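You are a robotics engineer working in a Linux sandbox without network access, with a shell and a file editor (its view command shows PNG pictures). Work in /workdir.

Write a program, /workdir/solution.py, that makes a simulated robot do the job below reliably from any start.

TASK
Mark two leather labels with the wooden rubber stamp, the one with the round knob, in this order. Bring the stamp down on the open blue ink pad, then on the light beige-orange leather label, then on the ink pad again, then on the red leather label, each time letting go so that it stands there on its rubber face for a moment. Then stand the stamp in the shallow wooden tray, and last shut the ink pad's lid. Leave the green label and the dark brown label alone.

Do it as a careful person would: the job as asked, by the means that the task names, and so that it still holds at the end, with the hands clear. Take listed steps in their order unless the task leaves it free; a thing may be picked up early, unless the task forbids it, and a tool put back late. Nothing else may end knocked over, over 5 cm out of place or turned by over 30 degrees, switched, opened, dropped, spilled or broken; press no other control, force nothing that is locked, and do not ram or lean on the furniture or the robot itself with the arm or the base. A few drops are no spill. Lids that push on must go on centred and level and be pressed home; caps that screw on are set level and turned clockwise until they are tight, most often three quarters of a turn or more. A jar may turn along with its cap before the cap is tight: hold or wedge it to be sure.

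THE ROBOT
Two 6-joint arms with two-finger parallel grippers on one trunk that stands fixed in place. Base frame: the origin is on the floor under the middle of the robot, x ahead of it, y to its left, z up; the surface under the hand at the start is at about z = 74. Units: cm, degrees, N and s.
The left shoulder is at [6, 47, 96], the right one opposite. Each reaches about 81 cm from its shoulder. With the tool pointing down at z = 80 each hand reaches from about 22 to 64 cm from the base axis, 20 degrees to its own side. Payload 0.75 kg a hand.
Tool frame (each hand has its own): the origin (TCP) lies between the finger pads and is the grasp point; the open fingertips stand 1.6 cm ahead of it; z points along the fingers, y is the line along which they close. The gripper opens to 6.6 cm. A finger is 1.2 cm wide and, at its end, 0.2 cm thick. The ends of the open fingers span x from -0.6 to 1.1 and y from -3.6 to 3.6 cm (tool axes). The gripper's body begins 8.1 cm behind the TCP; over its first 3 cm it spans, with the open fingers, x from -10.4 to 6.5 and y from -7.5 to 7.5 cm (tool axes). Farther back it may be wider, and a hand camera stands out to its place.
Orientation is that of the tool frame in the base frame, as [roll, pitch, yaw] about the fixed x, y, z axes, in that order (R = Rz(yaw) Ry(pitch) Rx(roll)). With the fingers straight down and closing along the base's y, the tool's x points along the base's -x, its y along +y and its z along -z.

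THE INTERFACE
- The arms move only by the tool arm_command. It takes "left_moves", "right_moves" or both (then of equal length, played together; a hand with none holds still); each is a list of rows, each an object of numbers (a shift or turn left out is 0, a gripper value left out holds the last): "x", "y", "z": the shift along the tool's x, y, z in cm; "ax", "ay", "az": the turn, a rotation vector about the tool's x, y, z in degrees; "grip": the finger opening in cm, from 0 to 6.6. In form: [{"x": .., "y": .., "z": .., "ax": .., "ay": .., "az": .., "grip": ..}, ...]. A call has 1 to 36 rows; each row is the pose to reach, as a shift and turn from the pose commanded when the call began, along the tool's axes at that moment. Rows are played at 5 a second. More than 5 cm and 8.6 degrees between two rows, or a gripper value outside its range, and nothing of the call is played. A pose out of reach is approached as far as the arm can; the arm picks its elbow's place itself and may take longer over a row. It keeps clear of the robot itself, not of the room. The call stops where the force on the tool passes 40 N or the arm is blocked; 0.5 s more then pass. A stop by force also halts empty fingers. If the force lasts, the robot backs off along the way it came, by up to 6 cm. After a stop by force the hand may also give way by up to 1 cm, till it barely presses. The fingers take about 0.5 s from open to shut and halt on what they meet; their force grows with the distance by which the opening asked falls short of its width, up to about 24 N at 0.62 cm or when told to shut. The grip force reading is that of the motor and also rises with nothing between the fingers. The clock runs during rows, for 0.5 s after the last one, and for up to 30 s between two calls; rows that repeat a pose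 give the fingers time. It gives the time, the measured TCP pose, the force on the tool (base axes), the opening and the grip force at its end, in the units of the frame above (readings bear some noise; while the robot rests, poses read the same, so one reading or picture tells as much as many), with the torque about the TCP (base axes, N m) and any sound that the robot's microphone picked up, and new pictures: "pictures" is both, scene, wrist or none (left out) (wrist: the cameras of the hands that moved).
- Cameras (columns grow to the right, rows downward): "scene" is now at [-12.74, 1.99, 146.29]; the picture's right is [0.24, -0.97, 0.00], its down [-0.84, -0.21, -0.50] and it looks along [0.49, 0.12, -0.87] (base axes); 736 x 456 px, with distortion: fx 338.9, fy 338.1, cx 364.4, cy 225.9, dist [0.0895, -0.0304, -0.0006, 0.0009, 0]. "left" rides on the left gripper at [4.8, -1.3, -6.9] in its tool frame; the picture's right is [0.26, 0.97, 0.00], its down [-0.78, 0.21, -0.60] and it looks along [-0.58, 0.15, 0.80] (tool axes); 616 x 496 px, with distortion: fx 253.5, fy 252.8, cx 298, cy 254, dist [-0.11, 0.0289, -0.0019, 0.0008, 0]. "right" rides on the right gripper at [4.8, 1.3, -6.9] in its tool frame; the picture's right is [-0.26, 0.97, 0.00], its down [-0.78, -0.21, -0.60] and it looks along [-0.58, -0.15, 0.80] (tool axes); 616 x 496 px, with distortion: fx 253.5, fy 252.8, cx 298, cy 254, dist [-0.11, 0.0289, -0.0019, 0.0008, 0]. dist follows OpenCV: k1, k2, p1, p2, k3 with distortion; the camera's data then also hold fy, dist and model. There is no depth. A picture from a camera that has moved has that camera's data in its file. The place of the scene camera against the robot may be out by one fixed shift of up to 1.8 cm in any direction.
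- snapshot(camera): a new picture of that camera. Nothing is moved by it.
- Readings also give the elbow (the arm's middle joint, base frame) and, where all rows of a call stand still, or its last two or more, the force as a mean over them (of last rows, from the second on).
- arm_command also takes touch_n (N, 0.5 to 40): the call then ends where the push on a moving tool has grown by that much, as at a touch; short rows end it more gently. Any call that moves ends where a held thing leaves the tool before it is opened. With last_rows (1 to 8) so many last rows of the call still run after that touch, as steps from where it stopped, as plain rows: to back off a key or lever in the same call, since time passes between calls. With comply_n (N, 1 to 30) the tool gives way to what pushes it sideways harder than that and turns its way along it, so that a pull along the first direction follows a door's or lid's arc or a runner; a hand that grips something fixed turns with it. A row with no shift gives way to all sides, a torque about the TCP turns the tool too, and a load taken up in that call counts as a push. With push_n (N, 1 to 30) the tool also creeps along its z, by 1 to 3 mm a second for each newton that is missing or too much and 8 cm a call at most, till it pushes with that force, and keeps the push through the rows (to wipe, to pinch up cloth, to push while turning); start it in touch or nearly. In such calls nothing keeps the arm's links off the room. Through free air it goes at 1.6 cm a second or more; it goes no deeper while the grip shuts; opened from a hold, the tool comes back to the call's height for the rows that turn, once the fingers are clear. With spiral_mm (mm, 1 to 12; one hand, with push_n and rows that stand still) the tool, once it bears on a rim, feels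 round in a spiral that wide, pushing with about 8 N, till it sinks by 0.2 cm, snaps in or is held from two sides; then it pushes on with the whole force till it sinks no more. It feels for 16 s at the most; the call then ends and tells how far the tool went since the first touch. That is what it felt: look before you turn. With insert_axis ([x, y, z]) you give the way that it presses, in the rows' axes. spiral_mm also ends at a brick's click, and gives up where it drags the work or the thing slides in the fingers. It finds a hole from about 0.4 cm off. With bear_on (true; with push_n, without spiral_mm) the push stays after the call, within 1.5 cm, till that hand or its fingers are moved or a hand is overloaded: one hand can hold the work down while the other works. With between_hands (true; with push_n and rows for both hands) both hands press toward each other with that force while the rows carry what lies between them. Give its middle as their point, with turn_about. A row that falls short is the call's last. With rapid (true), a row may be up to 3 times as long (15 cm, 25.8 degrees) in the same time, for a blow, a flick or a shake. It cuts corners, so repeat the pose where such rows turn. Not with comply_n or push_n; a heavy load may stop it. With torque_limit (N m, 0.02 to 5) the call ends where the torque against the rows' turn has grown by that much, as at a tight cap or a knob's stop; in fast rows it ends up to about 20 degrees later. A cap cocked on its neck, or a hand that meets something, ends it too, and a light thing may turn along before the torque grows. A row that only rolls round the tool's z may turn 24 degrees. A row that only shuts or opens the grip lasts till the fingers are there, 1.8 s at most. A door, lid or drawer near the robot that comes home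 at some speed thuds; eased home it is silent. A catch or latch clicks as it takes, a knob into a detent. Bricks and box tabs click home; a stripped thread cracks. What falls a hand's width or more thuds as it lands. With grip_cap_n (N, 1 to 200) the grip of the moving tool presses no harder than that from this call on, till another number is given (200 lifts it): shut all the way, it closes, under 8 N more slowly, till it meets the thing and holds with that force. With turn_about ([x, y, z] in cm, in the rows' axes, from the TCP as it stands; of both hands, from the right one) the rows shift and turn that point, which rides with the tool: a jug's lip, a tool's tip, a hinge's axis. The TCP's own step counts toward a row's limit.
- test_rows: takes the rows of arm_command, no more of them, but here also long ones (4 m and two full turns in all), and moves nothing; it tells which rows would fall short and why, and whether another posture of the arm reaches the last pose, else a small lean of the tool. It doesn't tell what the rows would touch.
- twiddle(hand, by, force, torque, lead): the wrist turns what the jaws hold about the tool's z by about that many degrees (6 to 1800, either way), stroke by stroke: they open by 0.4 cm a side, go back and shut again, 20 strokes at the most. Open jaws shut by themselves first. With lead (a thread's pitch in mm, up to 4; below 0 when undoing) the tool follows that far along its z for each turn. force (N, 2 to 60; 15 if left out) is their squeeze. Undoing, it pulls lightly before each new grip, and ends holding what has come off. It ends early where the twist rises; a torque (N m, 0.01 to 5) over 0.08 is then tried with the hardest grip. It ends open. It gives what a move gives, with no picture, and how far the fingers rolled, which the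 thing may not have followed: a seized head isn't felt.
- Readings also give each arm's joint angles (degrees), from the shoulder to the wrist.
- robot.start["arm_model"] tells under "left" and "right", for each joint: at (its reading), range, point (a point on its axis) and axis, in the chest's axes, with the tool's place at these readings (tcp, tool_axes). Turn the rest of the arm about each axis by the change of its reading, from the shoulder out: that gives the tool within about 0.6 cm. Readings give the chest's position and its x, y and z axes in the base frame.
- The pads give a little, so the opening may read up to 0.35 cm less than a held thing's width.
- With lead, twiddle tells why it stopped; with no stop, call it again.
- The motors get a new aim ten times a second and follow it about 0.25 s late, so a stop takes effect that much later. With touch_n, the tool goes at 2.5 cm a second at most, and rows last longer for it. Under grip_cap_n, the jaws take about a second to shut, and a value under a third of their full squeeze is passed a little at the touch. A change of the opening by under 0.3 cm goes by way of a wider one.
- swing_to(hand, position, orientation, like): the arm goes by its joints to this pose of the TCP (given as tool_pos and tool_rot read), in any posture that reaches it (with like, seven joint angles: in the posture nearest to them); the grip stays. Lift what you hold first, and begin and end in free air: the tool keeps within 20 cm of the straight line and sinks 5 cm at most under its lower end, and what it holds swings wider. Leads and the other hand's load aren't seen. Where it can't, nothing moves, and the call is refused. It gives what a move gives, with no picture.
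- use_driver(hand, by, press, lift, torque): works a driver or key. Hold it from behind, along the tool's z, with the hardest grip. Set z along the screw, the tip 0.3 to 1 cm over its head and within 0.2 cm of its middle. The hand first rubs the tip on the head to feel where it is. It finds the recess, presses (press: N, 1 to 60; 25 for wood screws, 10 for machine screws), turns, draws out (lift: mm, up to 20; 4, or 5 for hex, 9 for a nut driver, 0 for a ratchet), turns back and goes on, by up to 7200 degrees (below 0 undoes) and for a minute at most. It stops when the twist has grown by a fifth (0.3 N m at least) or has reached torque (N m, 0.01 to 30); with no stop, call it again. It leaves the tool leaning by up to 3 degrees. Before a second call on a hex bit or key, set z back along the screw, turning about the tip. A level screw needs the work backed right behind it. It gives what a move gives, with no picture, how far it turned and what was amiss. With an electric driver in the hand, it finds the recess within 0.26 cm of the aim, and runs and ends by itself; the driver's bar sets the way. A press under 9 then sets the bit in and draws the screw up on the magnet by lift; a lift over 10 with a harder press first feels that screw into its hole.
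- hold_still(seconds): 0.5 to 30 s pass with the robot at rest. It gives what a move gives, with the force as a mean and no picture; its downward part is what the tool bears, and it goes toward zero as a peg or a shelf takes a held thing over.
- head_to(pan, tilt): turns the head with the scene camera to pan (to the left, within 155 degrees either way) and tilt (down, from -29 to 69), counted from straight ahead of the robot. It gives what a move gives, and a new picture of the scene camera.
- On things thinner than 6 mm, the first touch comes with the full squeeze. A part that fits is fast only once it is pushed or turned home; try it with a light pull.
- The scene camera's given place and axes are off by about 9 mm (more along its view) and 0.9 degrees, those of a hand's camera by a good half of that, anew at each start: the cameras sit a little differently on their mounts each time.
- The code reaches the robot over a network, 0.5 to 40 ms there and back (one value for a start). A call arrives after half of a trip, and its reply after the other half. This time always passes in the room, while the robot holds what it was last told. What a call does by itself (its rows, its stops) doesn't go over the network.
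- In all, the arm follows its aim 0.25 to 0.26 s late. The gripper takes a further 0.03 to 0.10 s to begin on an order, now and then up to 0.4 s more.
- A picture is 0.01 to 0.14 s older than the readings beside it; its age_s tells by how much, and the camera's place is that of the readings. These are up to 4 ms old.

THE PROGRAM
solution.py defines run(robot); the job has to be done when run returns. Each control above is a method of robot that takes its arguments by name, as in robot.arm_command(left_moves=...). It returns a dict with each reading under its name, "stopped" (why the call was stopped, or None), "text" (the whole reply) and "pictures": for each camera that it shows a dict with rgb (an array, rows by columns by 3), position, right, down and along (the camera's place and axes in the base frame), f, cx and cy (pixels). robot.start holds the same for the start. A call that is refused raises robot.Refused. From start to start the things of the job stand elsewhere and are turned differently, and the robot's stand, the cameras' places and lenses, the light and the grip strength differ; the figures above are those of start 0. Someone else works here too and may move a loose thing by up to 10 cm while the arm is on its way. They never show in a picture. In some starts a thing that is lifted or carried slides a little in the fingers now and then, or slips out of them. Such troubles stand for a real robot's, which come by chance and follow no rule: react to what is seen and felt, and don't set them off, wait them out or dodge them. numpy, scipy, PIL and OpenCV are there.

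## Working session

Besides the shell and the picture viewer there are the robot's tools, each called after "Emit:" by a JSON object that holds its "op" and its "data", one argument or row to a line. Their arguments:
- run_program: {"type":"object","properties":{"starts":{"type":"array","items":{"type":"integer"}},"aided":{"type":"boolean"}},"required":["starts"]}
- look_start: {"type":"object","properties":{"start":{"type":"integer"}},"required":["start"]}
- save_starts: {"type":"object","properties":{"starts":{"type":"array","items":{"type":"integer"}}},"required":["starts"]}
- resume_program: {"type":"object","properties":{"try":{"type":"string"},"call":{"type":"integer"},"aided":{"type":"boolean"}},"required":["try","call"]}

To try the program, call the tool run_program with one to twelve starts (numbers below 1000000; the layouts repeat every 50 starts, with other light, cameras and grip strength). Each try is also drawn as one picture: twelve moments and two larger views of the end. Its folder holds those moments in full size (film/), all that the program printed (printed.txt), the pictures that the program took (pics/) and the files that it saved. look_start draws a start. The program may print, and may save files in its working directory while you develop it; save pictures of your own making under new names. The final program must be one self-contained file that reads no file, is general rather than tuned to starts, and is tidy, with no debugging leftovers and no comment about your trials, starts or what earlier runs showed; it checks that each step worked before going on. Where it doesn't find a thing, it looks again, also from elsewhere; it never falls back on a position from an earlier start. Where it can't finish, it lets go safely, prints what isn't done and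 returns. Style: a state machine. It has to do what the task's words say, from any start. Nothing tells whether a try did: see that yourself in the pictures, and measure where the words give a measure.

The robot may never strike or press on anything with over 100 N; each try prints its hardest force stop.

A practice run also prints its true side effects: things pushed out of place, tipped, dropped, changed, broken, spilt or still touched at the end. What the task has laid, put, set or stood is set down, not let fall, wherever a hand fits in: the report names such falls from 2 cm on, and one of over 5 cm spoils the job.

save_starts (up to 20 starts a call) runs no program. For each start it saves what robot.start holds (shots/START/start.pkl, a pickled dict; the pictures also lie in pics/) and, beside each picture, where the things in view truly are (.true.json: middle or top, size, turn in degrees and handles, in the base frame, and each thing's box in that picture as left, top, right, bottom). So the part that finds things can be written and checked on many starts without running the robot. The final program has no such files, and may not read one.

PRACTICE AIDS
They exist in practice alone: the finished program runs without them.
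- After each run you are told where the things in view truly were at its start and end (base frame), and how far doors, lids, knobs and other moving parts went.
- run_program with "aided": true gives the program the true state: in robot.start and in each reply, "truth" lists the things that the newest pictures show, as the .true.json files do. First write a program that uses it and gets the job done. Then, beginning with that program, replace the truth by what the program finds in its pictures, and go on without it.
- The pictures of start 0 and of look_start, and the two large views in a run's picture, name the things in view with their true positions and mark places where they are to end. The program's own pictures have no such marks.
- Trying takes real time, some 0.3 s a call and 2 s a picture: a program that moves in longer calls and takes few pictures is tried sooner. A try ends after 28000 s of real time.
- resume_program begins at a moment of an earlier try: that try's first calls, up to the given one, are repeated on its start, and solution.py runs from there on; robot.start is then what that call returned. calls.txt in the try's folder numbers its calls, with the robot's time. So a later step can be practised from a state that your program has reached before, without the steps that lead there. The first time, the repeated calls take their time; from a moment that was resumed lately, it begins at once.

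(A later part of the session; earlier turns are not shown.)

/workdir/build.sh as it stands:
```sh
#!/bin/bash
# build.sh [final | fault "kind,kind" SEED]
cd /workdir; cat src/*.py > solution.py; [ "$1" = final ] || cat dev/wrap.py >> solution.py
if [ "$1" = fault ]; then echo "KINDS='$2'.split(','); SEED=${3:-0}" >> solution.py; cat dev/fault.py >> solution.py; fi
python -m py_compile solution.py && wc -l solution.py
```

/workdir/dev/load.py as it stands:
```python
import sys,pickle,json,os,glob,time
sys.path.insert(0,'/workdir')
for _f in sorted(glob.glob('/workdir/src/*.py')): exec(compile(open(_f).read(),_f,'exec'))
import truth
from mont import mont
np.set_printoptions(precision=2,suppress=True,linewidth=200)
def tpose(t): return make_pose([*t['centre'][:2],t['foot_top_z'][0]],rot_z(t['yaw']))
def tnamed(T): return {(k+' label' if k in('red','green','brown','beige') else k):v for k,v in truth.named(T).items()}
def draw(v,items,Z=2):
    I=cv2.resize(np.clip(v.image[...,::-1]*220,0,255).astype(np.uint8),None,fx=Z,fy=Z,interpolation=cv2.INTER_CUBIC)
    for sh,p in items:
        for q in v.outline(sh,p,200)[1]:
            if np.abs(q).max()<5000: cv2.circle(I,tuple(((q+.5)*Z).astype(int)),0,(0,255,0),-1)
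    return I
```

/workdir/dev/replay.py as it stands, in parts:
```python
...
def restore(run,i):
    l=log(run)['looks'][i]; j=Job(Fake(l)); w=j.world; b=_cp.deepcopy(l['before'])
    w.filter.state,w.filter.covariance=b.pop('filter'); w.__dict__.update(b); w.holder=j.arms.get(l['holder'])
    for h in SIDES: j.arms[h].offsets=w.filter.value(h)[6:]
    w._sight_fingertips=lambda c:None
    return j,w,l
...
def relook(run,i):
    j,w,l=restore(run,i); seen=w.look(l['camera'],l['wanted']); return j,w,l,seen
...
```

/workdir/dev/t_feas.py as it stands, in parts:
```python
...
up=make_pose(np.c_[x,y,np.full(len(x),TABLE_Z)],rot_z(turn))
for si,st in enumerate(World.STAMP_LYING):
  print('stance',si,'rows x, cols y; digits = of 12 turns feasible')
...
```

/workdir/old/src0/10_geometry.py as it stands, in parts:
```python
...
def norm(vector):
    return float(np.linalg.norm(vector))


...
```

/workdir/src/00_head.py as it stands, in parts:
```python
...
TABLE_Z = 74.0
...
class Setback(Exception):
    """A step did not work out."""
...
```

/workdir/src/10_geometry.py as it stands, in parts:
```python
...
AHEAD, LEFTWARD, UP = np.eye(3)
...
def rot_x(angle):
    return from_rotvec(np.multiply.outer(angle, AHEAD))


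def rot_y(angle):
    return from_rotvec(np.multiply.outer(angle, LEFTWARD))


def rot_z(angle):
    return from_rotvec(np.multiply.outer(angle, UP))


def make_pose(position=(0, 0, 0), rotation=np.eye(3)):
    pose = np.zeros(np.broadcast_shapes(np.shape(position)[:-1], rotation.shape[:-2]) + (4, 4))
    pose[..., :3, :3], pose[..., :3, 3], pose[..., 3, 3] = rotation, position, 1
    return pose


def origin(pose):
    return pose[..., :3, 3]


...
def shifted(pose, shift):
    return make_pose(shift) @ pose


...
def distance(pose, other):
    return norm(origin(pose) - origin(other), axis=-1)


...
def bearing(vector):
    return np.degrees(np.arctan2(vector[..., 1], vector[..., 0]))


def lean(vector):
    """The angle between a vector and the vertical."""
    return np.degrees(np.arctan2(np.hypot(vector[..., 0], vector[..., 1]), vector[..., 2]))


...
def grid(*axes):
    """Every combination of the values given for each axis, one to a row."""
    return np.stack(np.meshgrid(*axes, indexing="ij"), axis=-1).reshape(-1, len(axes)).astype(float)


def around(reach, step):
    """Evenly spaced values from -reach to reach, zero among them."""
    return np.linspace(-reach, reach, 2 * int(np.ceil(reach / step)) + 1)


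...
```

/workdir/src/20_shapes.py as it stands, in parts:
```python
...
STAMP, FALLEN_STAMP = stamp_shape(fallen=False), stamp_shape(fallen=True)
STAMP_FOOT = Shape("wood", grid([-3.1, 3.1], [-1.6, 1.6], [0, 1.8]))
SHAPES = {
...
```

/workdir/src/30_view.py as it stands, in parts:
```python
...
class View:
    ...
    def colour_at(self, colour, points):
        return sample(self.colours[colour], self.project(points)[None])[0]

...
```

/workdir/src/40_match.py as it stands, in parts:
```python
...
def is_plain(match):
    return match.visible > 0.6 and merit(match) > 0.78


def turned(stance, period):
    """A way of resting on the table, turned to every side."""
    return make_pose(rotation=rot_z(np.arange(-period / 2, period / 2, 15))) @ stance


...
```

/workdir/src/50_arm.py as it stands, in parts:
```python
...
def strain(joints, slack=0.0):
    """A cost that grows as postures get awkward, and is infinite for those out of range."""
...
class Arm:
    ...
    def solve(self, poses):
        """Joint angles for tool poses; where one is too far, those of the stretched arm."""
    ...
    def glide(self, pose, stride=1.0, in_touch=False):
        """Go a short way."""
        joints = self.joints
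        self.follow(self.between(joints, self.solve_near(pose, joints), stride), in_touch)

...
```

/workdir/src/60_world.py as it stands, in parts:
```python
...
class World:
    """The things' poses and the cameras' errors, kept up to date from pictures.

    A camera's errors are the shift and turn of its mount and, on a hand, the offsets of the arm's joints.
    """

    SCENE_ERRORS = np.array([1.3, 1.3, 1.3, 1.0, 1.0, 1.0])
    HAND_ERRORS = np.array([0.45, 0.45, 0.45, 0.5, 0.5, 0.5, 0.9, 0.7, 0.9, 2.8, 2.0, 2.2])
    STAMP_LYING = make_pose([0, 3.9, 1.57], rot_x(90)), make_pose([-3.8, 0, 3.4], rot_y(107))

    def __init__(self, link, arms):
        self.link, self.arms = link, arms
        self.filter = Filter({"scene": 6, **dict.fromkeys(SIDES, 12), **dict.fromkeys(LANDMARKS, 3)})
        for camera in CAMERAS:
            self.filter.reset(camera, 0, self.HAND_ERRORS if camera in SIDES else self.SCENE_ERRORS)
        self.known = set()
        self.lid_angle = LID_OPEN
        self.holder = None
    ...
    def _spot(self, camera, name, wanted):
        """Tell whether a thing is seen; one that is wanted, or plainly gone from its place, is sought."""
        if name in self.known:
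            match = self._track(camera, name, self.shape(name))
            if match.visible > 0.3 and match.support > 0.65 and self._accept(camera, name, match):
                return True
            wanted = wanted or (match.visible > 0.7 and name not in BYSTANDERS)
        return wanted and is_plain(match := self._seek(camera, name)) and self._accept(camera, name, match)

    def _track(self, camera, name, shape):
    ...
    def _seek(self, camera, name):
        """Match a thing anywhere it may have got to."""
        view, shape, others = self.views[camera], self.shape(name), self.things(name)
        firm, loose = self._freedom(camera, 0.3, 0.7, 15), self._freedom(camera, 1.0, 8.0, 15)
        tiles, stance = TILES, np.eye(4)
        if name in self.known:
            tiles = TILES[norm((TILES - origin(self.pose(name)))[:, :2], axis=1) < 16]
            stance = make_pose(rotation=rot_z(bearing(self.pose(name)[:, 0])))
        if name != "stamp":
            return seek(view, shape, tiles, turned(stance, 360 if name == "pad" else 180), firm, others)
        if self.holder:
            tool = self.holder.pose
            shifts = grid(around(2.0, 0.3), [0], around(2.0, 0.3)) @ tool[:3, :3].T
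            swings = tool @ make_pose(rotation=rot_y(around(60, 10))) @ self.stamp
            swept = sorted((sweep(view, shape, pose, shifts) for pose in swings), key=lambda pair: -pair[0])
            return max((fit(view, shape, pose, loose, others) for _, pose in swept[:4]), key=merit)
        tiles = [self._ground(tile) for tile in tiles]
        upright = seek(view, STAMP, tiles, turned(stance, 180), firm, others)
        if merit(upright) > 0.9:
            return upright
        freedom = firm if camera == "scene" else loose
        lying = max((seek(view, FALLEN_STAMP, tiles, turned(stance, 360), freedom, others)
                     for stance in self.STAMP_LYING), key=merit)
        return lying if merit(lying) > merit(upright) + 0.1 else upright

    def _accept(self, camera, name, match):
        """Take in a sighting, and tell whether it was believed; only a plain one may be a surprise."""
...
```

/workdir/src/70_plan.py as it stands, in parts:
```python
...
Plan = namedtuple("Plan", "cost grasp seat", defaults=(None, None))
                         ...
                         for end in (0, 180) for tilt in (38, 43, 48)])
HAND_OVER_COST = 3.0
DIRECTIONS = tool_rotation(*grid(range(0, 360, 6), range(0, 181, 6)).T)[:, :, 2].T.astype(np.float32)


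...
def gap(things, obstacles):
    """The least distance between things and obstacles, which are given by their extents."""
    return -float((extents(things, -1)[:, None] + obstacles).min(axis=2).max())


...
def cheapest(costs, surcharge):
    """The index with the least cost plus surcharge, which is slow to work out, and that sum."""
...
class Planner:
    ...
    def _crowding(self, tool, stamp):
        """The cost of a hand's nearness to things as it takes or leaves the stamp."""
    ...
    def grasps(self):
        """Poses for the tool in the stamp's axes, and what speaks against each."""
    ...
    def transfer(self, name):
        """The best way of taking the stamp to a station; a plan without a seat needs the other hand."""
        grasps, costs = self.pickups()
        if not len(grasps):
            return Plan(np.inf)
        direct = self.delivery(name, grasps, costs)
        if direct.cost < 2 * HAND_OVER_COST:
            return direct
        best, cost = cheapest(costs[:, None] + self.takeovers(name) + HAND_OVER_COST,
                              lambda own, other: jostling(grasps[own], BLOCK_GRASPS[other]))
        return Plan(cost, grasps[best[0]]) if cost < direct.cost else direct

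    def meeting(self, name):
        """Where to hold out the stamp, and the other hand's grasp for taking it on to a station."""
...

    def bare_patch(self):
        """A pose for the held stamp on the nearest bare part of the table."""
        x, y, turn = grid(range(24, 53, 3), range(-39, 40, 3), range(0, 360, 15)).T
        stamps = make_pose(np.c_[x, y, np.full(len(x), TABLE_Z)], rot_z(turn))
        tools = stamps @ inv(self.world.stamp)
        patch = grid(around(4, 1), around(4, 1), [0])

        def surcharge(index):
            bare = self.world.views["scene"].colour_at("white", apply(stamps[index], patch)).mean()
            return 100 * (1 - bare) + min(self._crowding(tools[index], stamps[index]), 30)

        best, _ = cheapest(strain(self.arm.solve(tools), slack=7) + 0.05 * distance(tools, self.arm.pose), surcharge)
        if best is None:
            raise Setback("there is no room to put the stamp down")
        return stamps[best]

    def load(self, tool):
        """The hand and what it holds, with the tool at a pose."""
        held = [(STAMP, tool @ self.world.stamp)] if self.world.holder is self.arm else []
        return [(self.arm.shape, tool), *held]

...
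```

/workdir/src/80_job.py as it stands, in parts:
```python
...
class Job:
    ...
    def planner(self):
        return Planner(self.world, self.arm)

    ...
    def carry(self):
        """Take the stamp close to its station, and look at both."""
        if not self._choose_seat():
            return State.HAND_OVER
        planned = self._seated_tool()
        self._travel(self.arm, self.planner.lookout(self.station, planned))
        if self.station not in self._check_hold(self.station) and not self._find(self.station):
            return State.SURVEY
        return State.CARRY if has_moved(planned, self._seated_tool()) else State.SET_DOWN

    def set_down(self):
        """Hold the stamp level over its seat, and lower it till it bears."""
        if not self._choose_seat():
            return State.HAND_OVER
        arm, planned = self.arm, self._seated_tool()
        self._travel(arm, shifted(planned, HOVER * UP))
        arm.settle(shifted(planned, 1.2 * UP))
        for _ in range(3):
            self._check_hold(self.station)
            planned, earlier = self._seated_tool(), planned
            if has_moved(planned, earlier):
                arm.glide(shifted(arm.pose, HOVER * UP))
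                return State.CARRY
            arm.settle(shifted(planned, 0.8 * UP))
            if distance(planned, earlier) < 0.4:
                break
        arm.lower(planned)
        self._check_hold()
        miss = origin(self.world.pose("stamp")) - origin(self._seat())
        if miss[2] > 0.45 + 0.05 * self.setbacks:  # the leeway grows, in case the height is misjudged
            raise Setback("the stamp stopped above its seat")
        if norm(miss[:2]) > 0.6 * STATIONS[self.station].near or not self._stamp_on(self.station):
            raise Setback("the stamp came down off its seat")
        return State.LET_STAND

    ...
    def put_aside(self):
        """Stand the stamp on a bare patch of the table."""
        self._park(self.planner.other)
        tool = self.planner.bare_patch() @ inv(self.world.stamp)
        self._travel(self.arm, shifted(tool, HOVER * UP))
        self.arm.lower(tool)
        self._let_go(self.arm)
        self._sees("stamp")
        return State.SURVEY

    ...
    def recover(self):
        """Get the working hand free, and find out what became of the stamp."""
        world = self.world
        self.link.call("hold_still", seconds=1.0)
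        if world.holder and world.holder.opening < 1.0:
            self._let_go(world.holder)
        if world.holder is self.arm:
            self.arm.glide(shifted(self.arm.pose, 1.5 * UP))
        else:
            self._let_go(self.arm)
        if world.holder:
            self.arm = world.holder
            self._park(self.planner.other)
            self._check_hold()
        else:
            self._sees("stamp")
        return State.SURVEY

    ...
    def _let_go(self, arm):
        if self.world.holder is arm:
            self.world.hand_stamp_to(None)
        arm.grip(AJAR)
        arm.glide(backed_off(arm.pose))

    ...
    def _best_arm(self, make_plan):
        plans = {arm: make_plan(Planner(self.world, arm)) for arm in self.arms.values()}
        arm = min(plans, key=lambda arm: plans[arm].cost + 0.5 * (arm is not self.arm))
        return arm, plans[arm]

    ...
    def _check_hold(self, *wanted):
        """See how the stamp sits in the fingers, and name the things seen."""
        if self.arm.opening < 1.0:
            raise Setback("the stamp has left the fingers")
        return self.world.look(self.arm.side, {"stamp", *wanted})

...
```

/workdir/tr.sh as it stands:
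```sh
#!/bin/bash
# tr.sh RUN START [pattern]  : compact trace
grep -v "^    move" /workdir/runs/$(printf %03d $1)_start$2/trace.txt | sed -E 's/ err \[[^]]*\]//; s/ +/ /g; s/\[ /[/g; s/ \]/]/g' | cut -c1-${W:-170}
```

```bash
cd /workdir && cat > e1.py <<'EOF'
from dev.ed import *
sub('70','''        """The best way of taking the stamp to a station; a plan without a seat needs the other hand."""''',
'''        """The best way of taking the stamp to a station; a plan without a seat needs a new hold on the way."""''')
sub('70','''        return Plan(cost, grasps[best[0]]) if cost < direct.cost else direct
''','''        costs = costs + lean(-grasps[:, :3, 2]) / 10 + PUT_ASIDE_COST
        plans = direct, Plan(cost, best and grasps[best[0]]), Plan(costs.min(), grasps[costs.argmin()])
        return min(plans, key=lambda plan: plan.cost)
''')
sub('70','''HAND_OVER_COST = 3.0
''','''HAND_OVER_COST = 3.0
PUT_ASIDE_COST = 50.0
''')
cut('70','''    def bare_patch(self):''','''    def load(self''','''    def bare_patch(self):
        """A pose for the held stamp on bare table: upright if the hold allows it, else lying crosswise."""
        rolls = make_pose(rotation=rot_z(np.array([0, 180])))
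        stances = np.vstack([turned(stance, 360) for stance in (np.eye(4), *np.vstack(STAMP_LYING[:, None] @ rolls))])
        places = grid(range(24, 53, 3), range(-39, 40, 3), [TABLE_Z])
        patch = grid(around(4, 1), around(4, 1), [0])
        bare = np.array([self.world.views["scene"].colour_at("white", place + patch).mean() for place in places])
        stamps = shifted(stances, places[:, None])
        tools = stamps @ inv(self.world.stamp)
        place_costs = 30 * (1 - bare) + 0.05 * (norm(places - origin(self.arm.pose), axis=1) + np.abs(places[:, 1]))
        stance_costs = lean(stances[:, :3, 2]) / 6 + 8 * np.abs(stances[:, 0, 2])
        best, _ = cheapest(place_costs[:, None] + stance_costs + strain(self.arm.solve(tools), slack=7),
                           lambda place, stance: self._crowding(tools[place, stance], stamps[place, stance]))
        if best is None:
            raise Setback("there is no room to put the stamp down")
        return stamps[best]

''')
sub('60','''    STAMP_LYING = make_pose([0, 3.9, 1.57], rot_x(90)), make_pose([-3.8, 0, 3.4], rot_y(107))
''','')
sub('60','self.STAMP_LYING','STAMP_LYING')
sub('20','''STAMP_FOOT =''','''STAMP_LYING = np.array([make_pose([0, 3.9, 1.57], rot_x(90)), make_pose([-3.8, 0, 3.4], rot_y(107))])
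STAMP_FOOT =''')
sub('60','''        return wanted and is_plain(match := self._seek(camera, name)) and self._accept(camera, name, match)
''','''        if not wanted:
            return False
        match = self._seek(camera, name)
        in_fingers = name == "stamp" and self.holder and match.visible > 0.3 and match.support > 0.75
        return (in_fingers or is_plain(match)) and self._accept(camera, name, match)
''')
sub('80','''            self._check_hold(self.station)
            planned, earlier''','''            seen = self._check_hold(self.station)
            planned, earlier''')
sub('80','''            if distance(planned, earlier) < 0.4:''','''            if "stamp" in seen and distance(planned, earlier) < 0.4:''')
cut('80','''        if world.holder is self.arm:
            self.arm.glide(shifted(self.arm.pose, 1.5 * UP))''','''        if world.holder:
            self.arm = world.holder''','''        low = origin(self.arm.pose)[2] < TABLE_Z + 12
        if world.holder is self.arm:
            self.arm.glide(shifted(self.arm.pose, 1.5 * low * UP))
        elif world.holder or low:
            self._let_go(self.arm)
''')
sub('80','''        """Stand the stamp on a bare patch of the table."""''','''        """Put the stamp down on a bare patch of the table."""''')
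EOF
python e1.py
cat > dev/t_regrasp.py <<'EOF'
exec(open('/workdir/dev/replay.py').read())
rng=np.random.default_rng(int(sys.argv[1]))
def episode(j,w,station):
    out=''
    for it in range(5):
        t0=time.time(); j.arm,plan=j._best_arm(lambda p:p.transfer(station))
        out+=f" | {origin(w.stamp)[:2].round()} {'lie T%.0f'%bearing(w.stamp[:3,2]) if w.stamp_fallen else 'up'} {j.arm.side[0]} {time.time()-t0:.0f}s"
        if plan.grasp is None: return out+' NOPICK'
        if plan.seat is not None: return out+f' direct {plan.cost:.0f}'
        w.holder,w.stamp=j.arm,inv(plan.grasp); t0=time.time()
        m=j.planner.meeting(station)
        if m.seat is not None: w.holder=None; return out+f' handover {plan.cost:.0f} {m.cost:.0f}'
        t1=time.time()
        try: s=j.planner.bare_patch()
        except Setback: w.holder=None; return out+' NOROOM'
        out+=f' aside {t1-t0:.0f}+{time.time()-t1:.0f}s'
        w.holder,w.stamp=None,s
    return out+' LOOP'
for run,i in [('16/104',18),('16/111',17),('16/115',27),('16/116',9),('16/127',30)][int(sys.argv[1])::2]:
    sc=relook(run,3)[1].views['scene']; j,w,l=restore(run,i); w.views['scene']=sc
    print(run,episode(j,w,'pad'),flush=True)
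    for k in range(10):
        w.stamp=make_pose([rng.uniform(26,56),rng.uniform(-25,30),TABLE_Z],rot_z(rng.uniform(0,360)))@STAMP_LYING[k%2]
        if gap([(STAMP,w.stamp)],j.planner.fixtures)>0: print('   ',k%2,episode(j,w,'pad'),flush=True)
EOF
export OMP_NUM_THREADS=1 OPENBLAS_NUM_THREADS=1; time (python dev/t_regrasp.py 0 > /tmp/a & python dev/t_regrasp.py 1 > /tmp/b; wait); cat /tmp/a /tmp/b
```

```text
16/104  | [46. -2.] lie T-41 r 0s direct 5
    0  | [44. -6.] lie T-75 r 0s direct 3
    0  | [45. 11.] lie T106 l 0s aside 0+0s | [36. 29.] lie T90 l 0s direct 4
    0  | [ 56. -24.] lie T173 r 0s direct 4
    0  | [45.  0.] lie T-91 r 0s direct 4
    1  | [58. 16.] lie T-126 l 0s aside 0+0s | [30. 29.] lie T90 l 0s direct 2
16/115  | [27.  6.] lie T-8 l 0s handover 9 8
    0  | [44. -1.] lie T-41 r 0s direct 4
    0  | [41. -9.] lie T51 l 0s direct 6
    1  | [ 55. -10.] lie T-136 r 0s direct 6
    0  | [ 35. -20.] lie T72 r 0s direct 1
    1  | [ 46. -14.] lie T19 r 0s handover 8 12
16/127  | [58. -6.] lie T58 l 0s NOPICK
    0  | [ 36. -11.] lie T-57 r 0s direct 4
    1  | [45. -5.] lie T-118 r 0s direct 4
    1  | [26. 11.] lie T-26 l 0s handover 7 10
    1  | [35.  9.] lie T-2 l 0s NOPICK
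    0  | [58.  0.] lie T-177 l 0s direct 9
    1  | [ 54. -15.] lie T-98 r 0s direct 3
16/111  | [31. 10.] lie T-146 l 0s direct 8
    0  | [38. 30.] lie T-38 l 0s direct 5
    1  | [ 58. -10.] lie T152 r 0s handover 9 11
    0  | [52. -6.] lie T108 l 0s direct 2
    1  | [ 43. -20.] lie T145 r 1s handover 7 15
    0  | [ 36. -11.] lie T-180 r 1s handover 12 10
    0  | [56. 11.] lie T105 l 0s direct 1
    1  | [ 31. -15.] lie T-11 r 1s handover 7 8
16/116  | [47. -4.] lie T-14 r 0s aside 0+0s | [33. -4.] lie T90 l 0s direct 3
    0  | [ 44. -21.] lie T134 r 0s direct 5
    1  | [46. 11.] lie T-30 l 0s aside 0+0s | [30. -4.] lie T90 r 0s handover 7 10
    0  | [26.  0.] lie T75 l 0s direct 4
    1  | [26. 13.] lie T-53 r 0s handover 13 8
    0  | [47. -9.] lie T-148 r 0s direct 4
    1  | [41.  7.] lie T-89 r 0s handover 7 10
    1  | [ 48. -11.] lie T-71 r 0s handover 7 13
    0  | [ 35. -18.] lie T-142 r 0s direct 8
real	0m6.374s
user	0m10.100s
sys	0m0.245s
```

```bash
cd /workdir && ./build.sh fault tip 0 && for s in 104 107 111 113 115 116 118 127; do grep -m5 -o "S:ro[0-9/]*" runs/016_start$s/trace.txt | tr '\n' ' '; echo; done
```

```text
1732 solution.py
S:ro10/72 S:ro10/88 S:ro10/54 
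S:ro9/69 S:ro10/90 
S:ro8/65 S:ro10/85 S:ro10/60 
S:ro10/75 S:ro10/86 S:ro10/57 
S:ro10/72 S:ro10/80 
S:ro10/75 S:ro8/93 S:ro10/52 
S:ro10/69 S:ro8/98 
S:ro10/72 S:ro10/88 S:ro10/62 
```

Emit:
{"op": "run_program", "data": {
  "starts": [104,111,115,116,110,125],
  "aided": true
}}

```text
start 104: the program ran to its end; ended at 210 s after 119 calls; force stops 0; side effects: stamp tipped; stamp was dropped, not set down; rubber stamp was let fall 13 cm into its place; picture: runs/017_start104/film.png
truly, at the start (base frame, cm): rubber stamp middle [29.9, -17.0, 77.9], turned -20.0 degrees; ink pad middle [32.4, 0.5, 74.6], turned -77.0 degrees; leather label middle [43.0, 19.0, 74.2], turned -90.0 degrees; leather label middle [44.9, -14.8, 74.2], turned 75.0 degrees; label tray top [32.7, 19.0, 74.5], turned -42.0 degrees; ink pad lid middle [38.0, 1.7, 78.7], turned to 115.0 degrees (shut 0.0, open 115.0); label tray middle [32.7, 19.0, 74.7], turned -42.0 degrees; row counter clear key middle [50.6, 20.3, 76.0], slid to -0.0 (shut 0.0, open 0.2); row counter plus key middle [50.6, 23.3, 76.0], slid to -0.0 (shut 0.0, open 0.2); row counter middle [52.5, 22.0, 74.9], turned -90.0 degrees; leather label middle [42.0, 33.0, 74.2], turned -90.0 degrees; mobile phone middle [54.5, 9.5, 74.4], turned -73.0 degrees; leather label middle [26.0, 3.0, 74.2], turned -90.0 degrees; care card middle [51.5, -5.0, 74.0], turned -103.0 degrees; crochet hook middle [69.5, 22.0, 82.4], turned 136.0 degrees; crochet hook middle [70.0, 25.5, 82.5], turned 9.0 degrees
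truly, at the end (base frame, cm): rubber stamp middle [53.6, 14.1, 75.9], turned -19.0 degrees; ink pad middle [32.4, 0.5, 74.6], turned -77.0 degrees; leather label middle [43.1, 18.9, 74.2], turned -90.0 degrees; leather label middle [44.9, -14.8, 74.2], turned 75.0 degrees; label tray top [32.7, 19.0, 74.5], turned -42.0 degrees; ink pad lid middle [38.0, 1.7, 78.7], turned to 115.0 degrees (shut 0.0, open 115.0); leather label middle [42.0, 33.0, 74.2], turned -90.0 degrees; stitch chart middle [38.5, 63.2, 74.0], its own corners [[30.5, 70.5, 74.0], [30.6, 55.9, 74.0], [46.4, 56.0, 74.0], [46.3, 70.6, 74.0]], 100% lying open; pale yarn ball middle [59.0, 42.8, 78.0], turned -90.0 degrees; bead bowl middle [58.0, -39.0, 76.6], turned -90.0 degrees; yarn scale tare button middle [53.8, -61.4, 75.9], slid to -0.0 (shut 0.0, open 0.2); mottled yarn ball middle [61.4, 51.6, 78.3], turned -90.0 degrees; crochet hook middle [39.5, 72.7, 75.4], turned -8.0 degrees; label tray middle [32.7, 19.0, 74.7], turned -42.0 degrees; row counter plus key middle [50.6, 23.3, 76.0], slid to -0.0 (shut 0.0, open 0.2); yarn ball middle [39.5, 77.0, 78.8], turned -90.0 degrees
truly, parts that move: ink pad lid turns from 0 (shut) to 115 (open) degrees: 115 at the start, 115 to 115 on the way, 115 at the end; row counter clear key slides from 0 (shut) to 2 (open) mm: -0 at the start, -0 to -0 on the way, -0 at the end; row counter plus key slides from 0 (shut) to 2 (open) mm: -0 at the start, -0 to -0 on the way, -0 at the end; yarn scale tare button slides from 0 (shut) to 2 (open) mm: -0 at the start, -0 to -0 on the way, -0 at the end
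FAULT plan tip 2
The stamp stood on the pad.
The stamp stood on the beige label.
FAULT drop from 12.4 at [39.36 16.8 ]
CARRY: the held thing left the tool
The stamp was not found.
Not done: standing the stamp on the pad, standing the stamp on the red label, standing the stamp in the tray, seeing the ink pad's lid shut
looks 36 calls 119 real 343

start 111: the program ran to its end; ended at 1483 s after 575 calls; force stops 0; side effects: stamp tipped; stamp was dropped, not set down; rubber stamp was let fall 14 cm into its place; picture: runs/017_start111/film.png
truly, at the start (base frame, cm): rubber stamp middle [26.4, -9.0, 77.9], turned 110.0 degrees; ink pad middle [32.5, 5.0, 74.6], turned -159.0 degrees; leather label middle [40.9, 30.0, 74.2], turned 71.0 degrees; leather label middle [38.8, -12.2, 74.2], turned -88.0 degrees; label tray top [27.8, 23.6, 74.5], turned 0.0 degrees; ink pad lid middle [34.6, -0.3, 78.7], turned to 115.0 degrees (shut 0.0, open 115.0); row counter clear key middle [47.9, 25.3, 76.0], slid to -0.0 (shut 0.0, open 0.2); row counter plus key middle [47.9, 28.3, 76.0], slid to -0.0 (shut 0.0, open 0.2); row counter middle [49.8, 27.0, 74.9], turned -90.0 degrees; mobile phone middle [51.8, 14.5, 74.4], turned -73.0 degrees; leather label middle [39.3, 38.0, 74.2], turned -90.0 degrees; crochet hook middle [66.8, 27.0, 82.4], turned 136.0 degrees; crochet hook middle [67.3, 30.5, 82.5], turned 9.0 degrees; label tray middle [27.8, 23.6, 74.7], turned 0.0 degrees; hook stand middle [67.3, 24.5, 76.7], turned -90.0 degrees; pale yarn ball middle [54.0, 47.8, 78.0], turned -90.0 degrees
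truly, at the end (base frame, cm): rubber stamp middle [21.9, 28.3, 76.2], turned -150.0 degrees; ink pad middle [32.5, 5.0, 74.6], turned -159.0 degrees; leather label middle [40.9, 30.0, 74.2], turned 71.0 degrees; leather label middle [38.8, -12.2, 74.2], turned -88.0 degrees; label tray top [27.8, 23.6, 74.5], turned 0.0 degrees; ink pad lid middle [34.6, -0.3, 78.7], turned to 115.0 degrees (shut 0.0, open 115.0); leather label middle [39.3, 38.0, 74.2], turned -90.0 degrees; pale yarn ball middle [54.0, 47.8, 78.0], turned -90.0 degrees; yarn scale tare button middle [48.8, -56.4, 75.9], slid to -0.0 (shut 0.0, open 0.2); row counter plus key middle [47.9, 28.3, 76.0], slid to -0.0 (shut 0.0, open 0.2); mottled yarn ball middle [56.3, 56.6, 78.3], turned -90.0 degrees; bead bowl middle [53.0, -34.0, 76.6], turned -90.0 degrees; stitch chart middle [33.4, 68.2, 74.0], its own corners [[25.5, 75.5, 74.0], [25.6, 60.9, 74.0], [41.4, 61.0, 74.0], [41.3, 75.6, 74.0]], 100% lying open; label tray middle [27.8, 23.6, 74.7], turned 0.0 degrees; row counter clear key middle [47.9, 25.3, 76.0], slid to -0.0 (shut 0.0, open 0.2); row counter middle [49.8, 27.0, 74.9], turned -90.0 degrees
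truly, parts that move: ink pad lid turns from 0 (shut) to 115 (open) degrees: 115 at the start, 115 to 115 on the way, 115 at the end; row counter clear key slides from 0 (shut) to 2 (open) mm: -0 at the start, -0 to -0 on the way, -0 at the end; row counter plus key slides from 0 (shut) to 2 (open) mm: -0 at the start, -0 to -0 on the way, -0 at the end; yarn scale tare button slides from 0 (shut) to 2 (open) mm: -0 at the start, -0 to -0 on the way, -0 at the end
FAULT plan tip 4
The stamp stood on the pad.
The stamp stood on the beige label.
The stamp stood on the pad.
The stamp stood on the red label.
FAULT drop from 15.1 at [29.09 18.72]
CARRY: the held thing left the tool
APPROACH: no hand can take the stamp to the tray
APPROACH: no hand can take the stamp to the tray
APPROACH: no hand can take the stamp to the tray
APPROACH: no hand can take the stamp to the tray
APPROACH: no hand can take the stamp to the tray
APPROACH: no hand can take the stamp to the tray
APPROACH: no hand can take the stamp to the tray
APPROACH: no hand can take the stamp to the tray
APPROACH: no hand can take the stamp to the tray
APPROACH: no hand can take the stamp to the tray
APPROACH: no hand can take the stamp to the tray
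APPROACH: no hand can take the stamp to the tray
APPROACH: no hand can take the stamp to the tray
APPROACH: no hand can take the stamp to the tray
Not done: standing the stamp in the tray, seeing the ink pad's lid shut
looks 215 calls 575 real 2320

start 115: the program ran to its end; ended at 261 s after 211 calls; force stops 0; side effects: none; picture: runs/017_start115/film.png
truly, at the start (base frame, cm): rubber stamp middle [34.5, -21.4, 77.9], turned -103.0 degrees; ink pad middle [39.5, 5.3, 74.6], turned -8.0 degrees; leather label middle [48.3, 23.3, 74.2], turned -161.0 degrees; leather label middle [42.3, -21.2, 74.2], turned -75.0 degrees; label tray top [33.0, 19.8, 74.5], turned 112.0 degrees; ink pad lid middle [40.3, 10.9, 78.7], turned to 115.0 degrees (shut 0.0, open 115.0); label tray middle [33.0, 19.8, 74.7], turned 112.0 degrees; leather label middle [31.0, 5.0, 74.2], turned -90.0 degrees; row counter clear key middle [55.6, 22.3, 76.0], slid to -0.0 (shut 0.0, open 0.2); row counter plus key middle [55.6, 25.3, 76.0], slid to -0.0 (shut 0.0, open 0.2); leather label middle [47.0, 35.0, 74.2], turned -90.0 degrees; row counter middle [57.5, 24.0, 74.9], turned -90.0 degrees; care card middle [56.5, -3.0, 74.0], turned -103.0 degrees; mobile phone middle [59.5, 11.5, 74.4], turned -73.0 degrees; pale yarn ball middle [59.0, 37.8, 78.0], turned -90.0 degrees; granny square middle [60.0, -28.0, 74.3], its own corners [[52.1, -25.0, 74.3], [57.0, -35.9, 74.3], [67.9, -31.0, 74.3], [63.0, -20.1, 74.3]], 100% lying open
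truly, at the end (base frame, cm): rubber stamp middle [32.0, 18.1, 78.4], turned 112.0 degrees; ink pad middle [39.5, 5.3, 74.6], turned -8.0 degrees; leather label middle [48.3, 23.3, 74.2], turned -161.0 degrees; leather label middle [42.3, -21.2, 74.2], turned -76.0 degrees; label tray top [33.0, 19.8, 74.5], turned 112.0 degrees; ink pad lid middle [39.5, 5.1, 75.5], turned to -0.0 degrees (shut 0.0, open 115.0); stitch chart middle [38.4, 58.2, 74.0], its own corners [[30.5, 65.5, 74.0], [30.6, 50.9, 74.0], [46.4, 51.0, 74.0], [46.3, 65.6, 74.0]], 100% lying open; leather label middle [47.0, 35.0, 74.2], turned -90.0 degrees; crochet hook middle [39.5, 67.7, 75.4], turned -8.0 degrees; yarn ball middle [39.5, 72.0, 78.8], turned -90.0 degrees; bead bowl middle [58.0, -44.0, 76.6], turned -90.0 degrees; pale yarn ball middle [59.0, 37.8, 78.0], turned -90.0 degrees; mottled yarn ball middle [61.3, 46.6, 78.3], turned -90.0 degrees; label tray middle [33.0, 19.8, 74.7], turned 112.0 degrees; stoneware plate middle [39.7, 72.1, 75.3], turned -90.0 degrees; yarn scale tare button middle [53.8, -66.4, 75.9], slid to -0.0 (shut 0.0, open 0.2)
truly, parts that move: ink pad lid turns from 0 (shut) to 115 (open) degrees: 115 at the start, -0 to 115 on the way, -0 at the end; row counter clear key slides from 0 (shut) to 2 (open) mm: -0 at the start, -0 to -0 on the way, -0 at the end; row counter plus key slides from 0 (shut) to 2 (open) mm: -0 at the start, -0 to -0 on the way, -0 at the end; yarn scale tare button slides from 0 (shut) to 2 (open) mm: -0 at the start, -0 to -0 on the way, -0 at the end
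FAULT plan tip 2
The stamp stood on the pad.
The stamp stood on the beige label.
FAULT drop from 12.3 at [44.88 21.52]
CARRY: the held thing left the tool
The stamp stood on the pad.
The stamp stood on the red label.
The stamp stood in the tray.
The ink pad's lid is shut.
The job is done.
looks 57 calls 211 real 399

start 116: the program ran to its end; ended at 427 s after 311 calls; force stops 0; side effects: none; picture: runs/017_start116/film.png
truly, at the start (base frame, cm): rubber stamp middle [40.9, 3.9, 77.9], turned -56.0 degrees; ink pad middle [37.8, 16.2, 74.6], turned -174.0 degrees; leather label middle [38.0, 23.0, 74.2], turned 136.0 degrees; leather label middle [43.1, -18.4, 74.2], turned -146.0 degrees; label tray top [30.3, 34.8, 74.5], turned 172.0 degrees; ink pad lid middle [38.4, 10.5, 78.7], turned to 115.0 degrees (shut 0.0, open 115.0); leather label middle [40.9, 38.0, 74.2], turned -90.0 degrees; label tray middle [30.3, 34.8, 74.7], turned 172.0 degrees; row counter plus key middle [49.5, 28.3, 76.0], slid to -0.0 (shut 0.0, open 0.2); leather label middle [24.9, 8.0, 74.2], turned -90.0 degrees; row counter clear key middle [49.5, 25.3, 76.0], slid to -0.0 (shut 0.0, open 0.2); row counter middle [51.4, 27.0, 74.9], turned -90.0 degrees; pale yarn ball middle [59.0, 47.8, 78.0], turned -90.0 degrees; care card middle [50.4, 0.0, 74.0], turned -103.0 degrees; crochet hook middle [68.9, 30.5, 82.5], turned 9.0 degrees; mottled yarn ball middle [61.4, 56.6, 78.3], turned -90.0 degrees
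truly, at the end (base frame, cm): rubber stamp middle [30.5, 34.8, 78.4], turned 82.0 degrees; ink pad middle [37.8, 16.2, 74.6], turned -174.0 degrees; leather label middle [38.0, 23.0, 74.2], turned 136.0 degrees; leather label middle [43.1, -18.4, 74.2], turned -146.0 degrees; label tray top [30.3, 34.8, 74.5], turned 172.0 degrees; ink pad lid middle [37.8, 16.4, 75.5], turned to -0.0 degrees (shut 0.0, open 115.0); label tray middle [30.3, 34.8, 74.7], turned 172.0 degrees; leather label middle [40.9, 38.0, 74.2], turned -90.0 degrees; row counter plus key middle [49.5, 28.3, 76.0], slid to -0.0 (shut 0.0, open 0.2); yarn scale tare button middle [53.8, -56.4, 75.9], slid to -0.0 (shut 0.0, open 0.2); pale yarn ball middle [59.0, 47.8, 78.0], turned -90.0 degrees; stitch chart middle [38.5, 68.2, 74.0], its own corners [[30.5, 75.5, 74.0], [30.6, 60.9, 74.0], [46.4, 61.0, 74.0], [46.3, 75.6, 74.0]], 100% lying open; row counter middle [51.4, 27.0, 74.9], turned -90.0 degrees; bead bowl middle [58.0, -34.0, 76.6], turned -90.0 degrees; mottled yarn ball middle [61.4, 56.6, 78.3], turned -90.0 degrees; yarn scale middle [63.0, -52.0, 74.9], turned -97.0 degrees
truly, parts that move: ink pad lid turns from 0 (shut) to 115 (open) degrees: 115 at the start, -0 to 115 on the way, -0 at the end; row counter plus key slides from 0 (shut) to 2 (open) mm: -0 at the start, -0 to -0 on the way, -0 at the end; row counter clear key slides from 0 (shut) to 2 (open) mm: -0 at the start, -0 to -0 on the way, -0 at the end; yarn scale tare button slides from 0 (shut) to 2 (open) mm: -0 at the start, -0 to -0 on the way, -0 at the end
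FAULT plan tip 3
The stamp stood on the pad.
The stamp stood on the beige label.
The stamp stood on the pad.
FAULT drop from 6.9 at [ 40.81 -15.65]
CARRY: the held thing left the tool
APPROACH: the right arm fell short
The stamp stood on the pad.
The stamp stood on the red label.
The stamp stood in the tray.
The ink pad's lid is shut.
The job is done.
looks 87 calls 311 real 718

start 110: the program ran to its end; ended at 221 s after 185 calls; force stops 0; side effects: none; picture: runs/017_start110/film.png
truly, at the start (base frame, cm): rubber stamp middle [30.6, -10.5, 77.9], turned 154.0 degrees; ink pad middle [31.8, 9.3, 74.6], turned 118.0 degrees; leather label middle [35.8, 26.6, 74.2], turned 14.0 degrees; leather label middle [25.0, -1.3, 74.2], turned 32.0 degrees; label tray top [27.1, 34.4, 74.5], turned -88.0 degrees; ink pad lid middle [26.8, 6.6, 78.7], turned to 115.0 degrees (shut 0.0, open 115.0); care card middle [44.3, 0.0, 74.0], turned -103.0 degrees; mobile phone middle [47.3, 14.5, 74.4], turned -73.0 degrees; leather label middle [34.8, 38.0, 74.2], turned -90.0 degrees; label tray middle [27.1, 34.4, 74.7], turned -88.0 degrees; row counter plus key middle [43.4, 28.3, 76.0], slid to -0.0 (shut 0.0, open 0.2); row counter clear key middle [43.4, 25.3, 76.0], slid to -0.0 (shut 0.0, open 0.2); granny square middle [55.0, -18.0, 74.3], its own corners [[47.1, -15.0, 74.3], [52.0, -25.9, 74.3], [62.9, -21.1, 74.3], [58.0, -10.1, 74.3]], 100% lying open; row counter middle [45.3, 27.0, 74.9], turned -90.0 degrees; pale yarn ball middle [54.0, 47.8, 78.0], turned -90.0 degrees; crochet hook middle [62.8, 30.5, 82.5], turned 9.0 degrees
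truly, at the end (base frame, cm): rubber stamp middle [27.4, 34.2, 78.4], turned 101.0 degrees; ink pad middle [31.8, 9.3, 74.6], turned 118.0 degrees; leather label middle [35.8, 26.6, 74.2], turned 14.0 degrees; leather label middle [24.3, -0.3, 74.2], turned 18.0 degrees; label tray top [27.1, 34.4, 74.5], turned -88.0 degrees; ink pad lid middle [32.0, 9.4, 75.5], turned to -0.0 degrees (shut 0.0, open 115.0); leather label middle [34.8, 38.0, 74.2], turned -90.0 degrees; label tray middle [27.1, 34.4, 74.7], turned -88.0 degrees; pale yarn ball middle [54.0, 47.8, 78.0], turned -90.0 degrees; yarn scale tare button middle [48.8, -56.4, 75.9], slid to -0.0 (shut 0.0, open 0.2); row counter plus key middle [43.4, 28.3, 76.0], slid to -0.0 (shut 0.0, open 0.2); row counter clear key middle [43.4, 25.3, 76.0], slid to -0.0 (shut 0.0, open 0.2); row counter middle [45.3, 27.0, 74.9], turned -90.0 degrees; mottled yarn ball middle [56.4, 56.6, 78.3], turned -90.0 degrees; bead bowl middle [53.0, -34.0, 76.6], turned -90.0 degrees; stitch chart middle [33.5, 68.2, 74.0], its own corners [[25.5, 75.5, 74.0], [25.6, 60.9, 74.0], [41.4, 61.0, 74.0], [41.3, 75.6, 74.0]], 100% lying open
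truly, parts that move: ink pad lid turns from 0 (shut) to 115 (open) degrees: 115 at the start, -0 to 115 on the way, -0 at the end; row counter plus key slides from 0 (shut) to 2 (open) mm: -0 at the start, -0 to -0 on the way, -0 at the end; row counter clear key slides from 0 (shut) to 2 (open) mm: -0 at the start, -0 to -0 on the way, -0 at the end; yarn scale tare button slides from 0 (shut) to 2 (open) mm: -0 at the start, -0 to -0 on the way, -0 at the end
FAULT plan tip 0
FAULT drop from 5.2 at [28.99 -6.27]
CARRY: the held thing left the tool
The stamp stood on the pad.
The stamp stood on the beige label.
The stamp stood on the pad.
The stamp stood on the red label.
The stamp stood in the tray.
The ink pad's lid is shut.
The job is done.
looks 51 calls 185 real 366

start 125: the program ran to its end; ended at 304 s after 236 calls; force stops 0; side effects: none; picture: runs/017_start125/film.png
truly, at the start (base frame, cm): rubber stamp middle [34.7, -8.2, 77.9], turned 141.0 degrees; ink pad middle [39.2, 6.1, 74.6], turned -1.0 degrees; leather label middle [48.6, 28.5, 74.2], turned 27.0 degrees; leather label middle [38.1, -15.4, 74.2], turned -139.0 degrees; label tray top [35.9, 29.1, 74.5], turned 123.0 degrees; ink pad lid middle [39.3, 11.8, 78.7], turned to 115.0 degrees (shut 0.0, open 115.0); leather label middle [30.4, 8.0, 74.2], turned -90.0 degrees; label tray middle [35.9, 29.1, 74.7], turned 123.0 degrees; row counter plus key middle [55.0, 28.3, 76.0], slid to -0.0 (shut 0.0, open 0.2); row counter clear key middle [55.0, 25.3, 76.0], slid to -0.0 (shut 0.0, open 0.2); leather label middle [46.4, 38.0, 74.2], turned -90.0 degrees; row counter middle [56.9, 27.0, 74.9], turned -90.0 degrees; mobile phone middle [58.9, 14.5,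 74.4], turned -73.0 degrees; care card middle [55.9, 0.0, 74.0], turned -103.0 degrees; crochet hook middle [73.9, 27.0, 82.4], turned 136.0 degrees; crochet hook middle [74.4, 30.5, 82.5], turned 9.0 degrees
truly, at the end (base frame, cm): rubber stamp middle [36.2, 29.0, 78.4], turned 122.0 degrees; ink pad middle [39.2, 6.1, 74.6], turned -1.0 degrees; leather label middle [48.7, 28.5, 74.2], turned 27.0 degrees; leather label middle [38.1, -19.3, 74.2], turned -131.0 degrees; label tray top [35.9, 29.1, 74.5], turned 123.0 degrees; ink pad lid middle [39.2, 5.9, 75.5], turned to -0.0 degrees (shut 0.0, open 115.0); leather label middle [46.4, 38.0, 74.2], turned -90.0 degrees; label tray middle [35.9, 29.1, 74.7], turned 123.0 degrees; stitch chart middle [43.5, 68.2, 74.0], its own corners [[35.5, 75.5, 74.0], [35.6, 60.9, 74.0], [51.4, 61.0, 74.0], [51.3, 75.6, 74.0]], 100% lying open; row counter plus key middle [55.0, 28.3, 76.0], slid to -0.0 (shut 0.0, open 0.2); yarn scale tare button middle [58.8, -56.4, 75.9], slid to -0.0 (shut 0.0, open 0.2); pale yarn ball middle [64.0, 47.8, 78.0], turned -90.0 degrees; row counter middle [56.9, 27.0, 74.9], turned -90.0 degrees; bead bowl middle [63.0, -34.0, 76.6], turned -90.0 degrees; mottled yarn ball middle [66.4, 56.6, 78.3], turned -90.0 degrees; crochet hook middle [44.5, 77.7, 75.4], turned -8.0 degrees
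truly, parts that move: ink pad lid turns from 0 (shut) to 115 (open) degrees: 115 at the start, -0 to 115 on the way, -0 at the end; row counter plus key slides from 0 (shut) to 2 (open) mm: -0 at the start, -0 to -0 on the way, -0 at the end; row counter clear key slides from 0 (shut) to 2 (open) mm: -0 at the start, -0 to -0 on the way, -0 at the end; yarn scale tare button slides from 0 (shut) to 2 (open) mm: -0 at the start, -0 to -0 on the way, -0 at the end
FAULT plan tip 3
The stamp stood on the pad.
The stamp stood on the beige label.
The stamp stood on the pad.
FAULT drop from 7.3 at [39.61 -9.88]
CARRY: the held thing left the tool
The stamp stood on the pad.
The stamp stood on the red label.
The stamp stood in the tray.
The ink pad's lid is shut.
The job is done.
looks 64 calls 236 real 503
```

```bash
cd /workdir; python sm.py 17 | cut -c1-400; for s in 104 111; do echo == $s; W=200 ./tr.sh 17 $s | grep -A24 FAULT | tail -24; done
```

```text
104 | p 0.2/0.3 y0, b 0.7/0.6 y0  
110 | p 0.4/0.4 y5, b 0.6/0.6 y0, p 0.3/0.3 y-0, r 0.3/0.1 y-0, t 0.4/0.4 y10  
111 | p 0.3/0.3 y5, b 0.2/0.1 y1, p 0.2/0.1 y0, r 0.1/0.0 y0  
115 | p 0.4/0.5 y0, b 0.3/0.1 y0, p 0.1/0.2 y-51, r 0.3/0.2 y-0, t 1.9/2.0 y0  thuds 2 47:slide 1.2
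116 | p 0.2/0.2 y0, b 0.6/0.6 y0, p 0.2/0.1 y0, p 0.2/0.3 y-5, r 0.2/0.2 y-0, t 0.3/0.2 y90 | HO   136 right hand out of reach, approached as far as the arm can: row  137 right hand out of reach, approached as far as the arm can: row  206 right hand out of reach, approached as far as the arm can: row
125 | p 0.3/0.3 y-0, b 0.3/0.1 y-0, p 0.3/0.3 y-1, p 0.1/0.3 y-12, r 0.4/0.3 y-1, t 0.5/0.3 y-0 | HO  31:red jump 4.0
== 104
 FAULT drop from 12.4 at [39.36 16.8]
 !! 83 heard: thud
 SETBACK the held thing left the tool
RECOVER step 2 c84 t103.4 left q [-36. 65. 26. -12. 117. 11.] w 0.0
 look 23 c89 left pa5/98 tr6/100 gr9/100 br10/98 be10/100 ro8/89 pa5/98 tr6/100 st10/25 S:st10/54 | true [53.6, 14.1, 75.9] tilt 101 d [-11.43 -0.99 15.58]
SURVEY step 2 c89 t110.1 left q [-35. 65. 11. -13. 122. 10.] w 4.96
 look 24 c90 left pa5/97 tr8/97 gr9/100 br10/98 be10/100 ro8/88 pa5/97 S:st8/57
 look 25 c91 scene pa10/100 tr10/99 re10/100 gr10/100 br10/99 be8/100 ro10/53 S:st10/55 ro10/53
 look 26 c93 left pa9/99 re10/100 be10/100 ro10/81 S:st5/88
 look 27 c95 scene pa10/100 tr9/99 re10/100 gr10/100 br10/99 be8/100 ro10/53 S:st10/58 ro10/53
 look 28 c97 left pa4/88 tr8/99 re5/100 gr10/100 br9/97 be9/100 ro10/93 pa4/86 S:st5/86 re5/100
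 look 29 c100 right pa4/100 re10/100 gr10/100 pa4/100 S:st9/60
 look 30 c103 left re5/100 br10/95 be10/100 ro10/86 S:st4/93 re5/100
 look 31 c106 right pa4/98 re10/98 be5/100 pa4/98 S:st7/60 be5/100
 look 32 c109 left pa8/100 tr7/100 re10/100 gr5/94 be9/99 ro10/88 S:st10/54 gr5/94
 look 33 c112 right pa8/96 tr5/94 re10/100 br10/98 be9/100 ro10/57 tr5/92 S:st4/94 ro10/58
 look 34 c115 left pa7/100 be10/100 ro10/97 S:st5/81
 look 35 c118 right pa8/98 tr9/100 re10/98 be5/100 S:st10/52 be5/100
GIVE_UP step 2 c119 t210.3 left q [-2. -4. 110. -0. 73. 48.] w 4.96
== 111
 !! 151 heard: thud
 SETBACK the held thing left the tool
RECOVER step 4 c152 t184.0 left q [-19. 32. 95. -53. 91. 142.] w 0.0
 look 39 c157 left pa3/93 re6/43 pa3/93 st6/36 S:st0/0 re5/53 | true [21.8, 28.0, 76.3] tilt 83 d [8.73 -4.65 17.63]
SURVEY step 4 c157 t189.6 left q [-13. 30. 88. -52. 101. 138.] w 4.98
 look 40 c158 left pa3/95 re5/61 pa3/95 S:st6/46 re5/61
 look 41 c159 scene pa10/100 tr7/94 re10/100 gr7/100 br10/100 be10/100 ro10/59 S:st10/59 ro10/59
 look 42 c161 left S:st8/35
 look 43 c164 scene pa10/100 tr7/93 re10/100 gr7/100 br10/99 be10/100 ro10/57 S:st10/45 ro10/57
 look 44 c166 left pa5/97 tr9/98 gr10/100 br10/98 be10/100 ro7/93 pa5/96 S:st9/59
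 look 45 c169 right pa4/89 gr10/100 pa4/85 S:st5/66
 look 46 c172 left br10/95 be10/100 ro10/85 S:st10/44
 look 47 c175 right re10/97 S:st9/32
 look 48 c178 left pa8/100 tr4/100 re10/100 gr10/100 ro10/86 tr4/100 S:st10/59
 look 49 c181 right pa6/100 tr3/98 re10/100 br10/100 be10/100 ro10/83 pa6/100 tr3/98 S:st9/92 knob [-38.29 8.48 22.22] lean 105.9 z 77.49 | true [21.9, 28.3, 76.2] tilt 77 d [9.67 -1.56 -0.88]
APPROACH step 4 c182 t265.1 left q [-2. -4. 111. -1. 73. 48.] w 4.98
 SETBACK no hand can take the stamp to the tray
RECOVER step 4 c182 t265.1 left q [-2. -4. 111. -1. 73. 48.] w 4.98
 look 50 c184 left tr6/88 br10/98 be10/100 ro10/94 tr6/88 S:st7/67 | true [21.9, 28.3, 76.2] tilt 77 d [9.67 -1.56 -0.88]
SURVEY step 4 c184 t266.6 left q [-2. -4. 111. -1. 73. 48.] w 4.98
 look 51 c185 left tr6/89 br10/100 be10/100 ro10/94 tr6/89 S:st7/76
 look 52 c186 scene pa10/100 tr7/91 re10/100 gr7/100 br10/100 be10/100 ro10/55 S:st10/45 ro10/55
 look 53 c188 left tr8/92 gr10/100 br10/100 be10/100 ro10/98 S:st8/77
 look 54 c190 scene pa10/100 tr7/91 re10/100 gr7/100 br10/99 be10/100 ro10/57 S:st10/54 ro10/57
```

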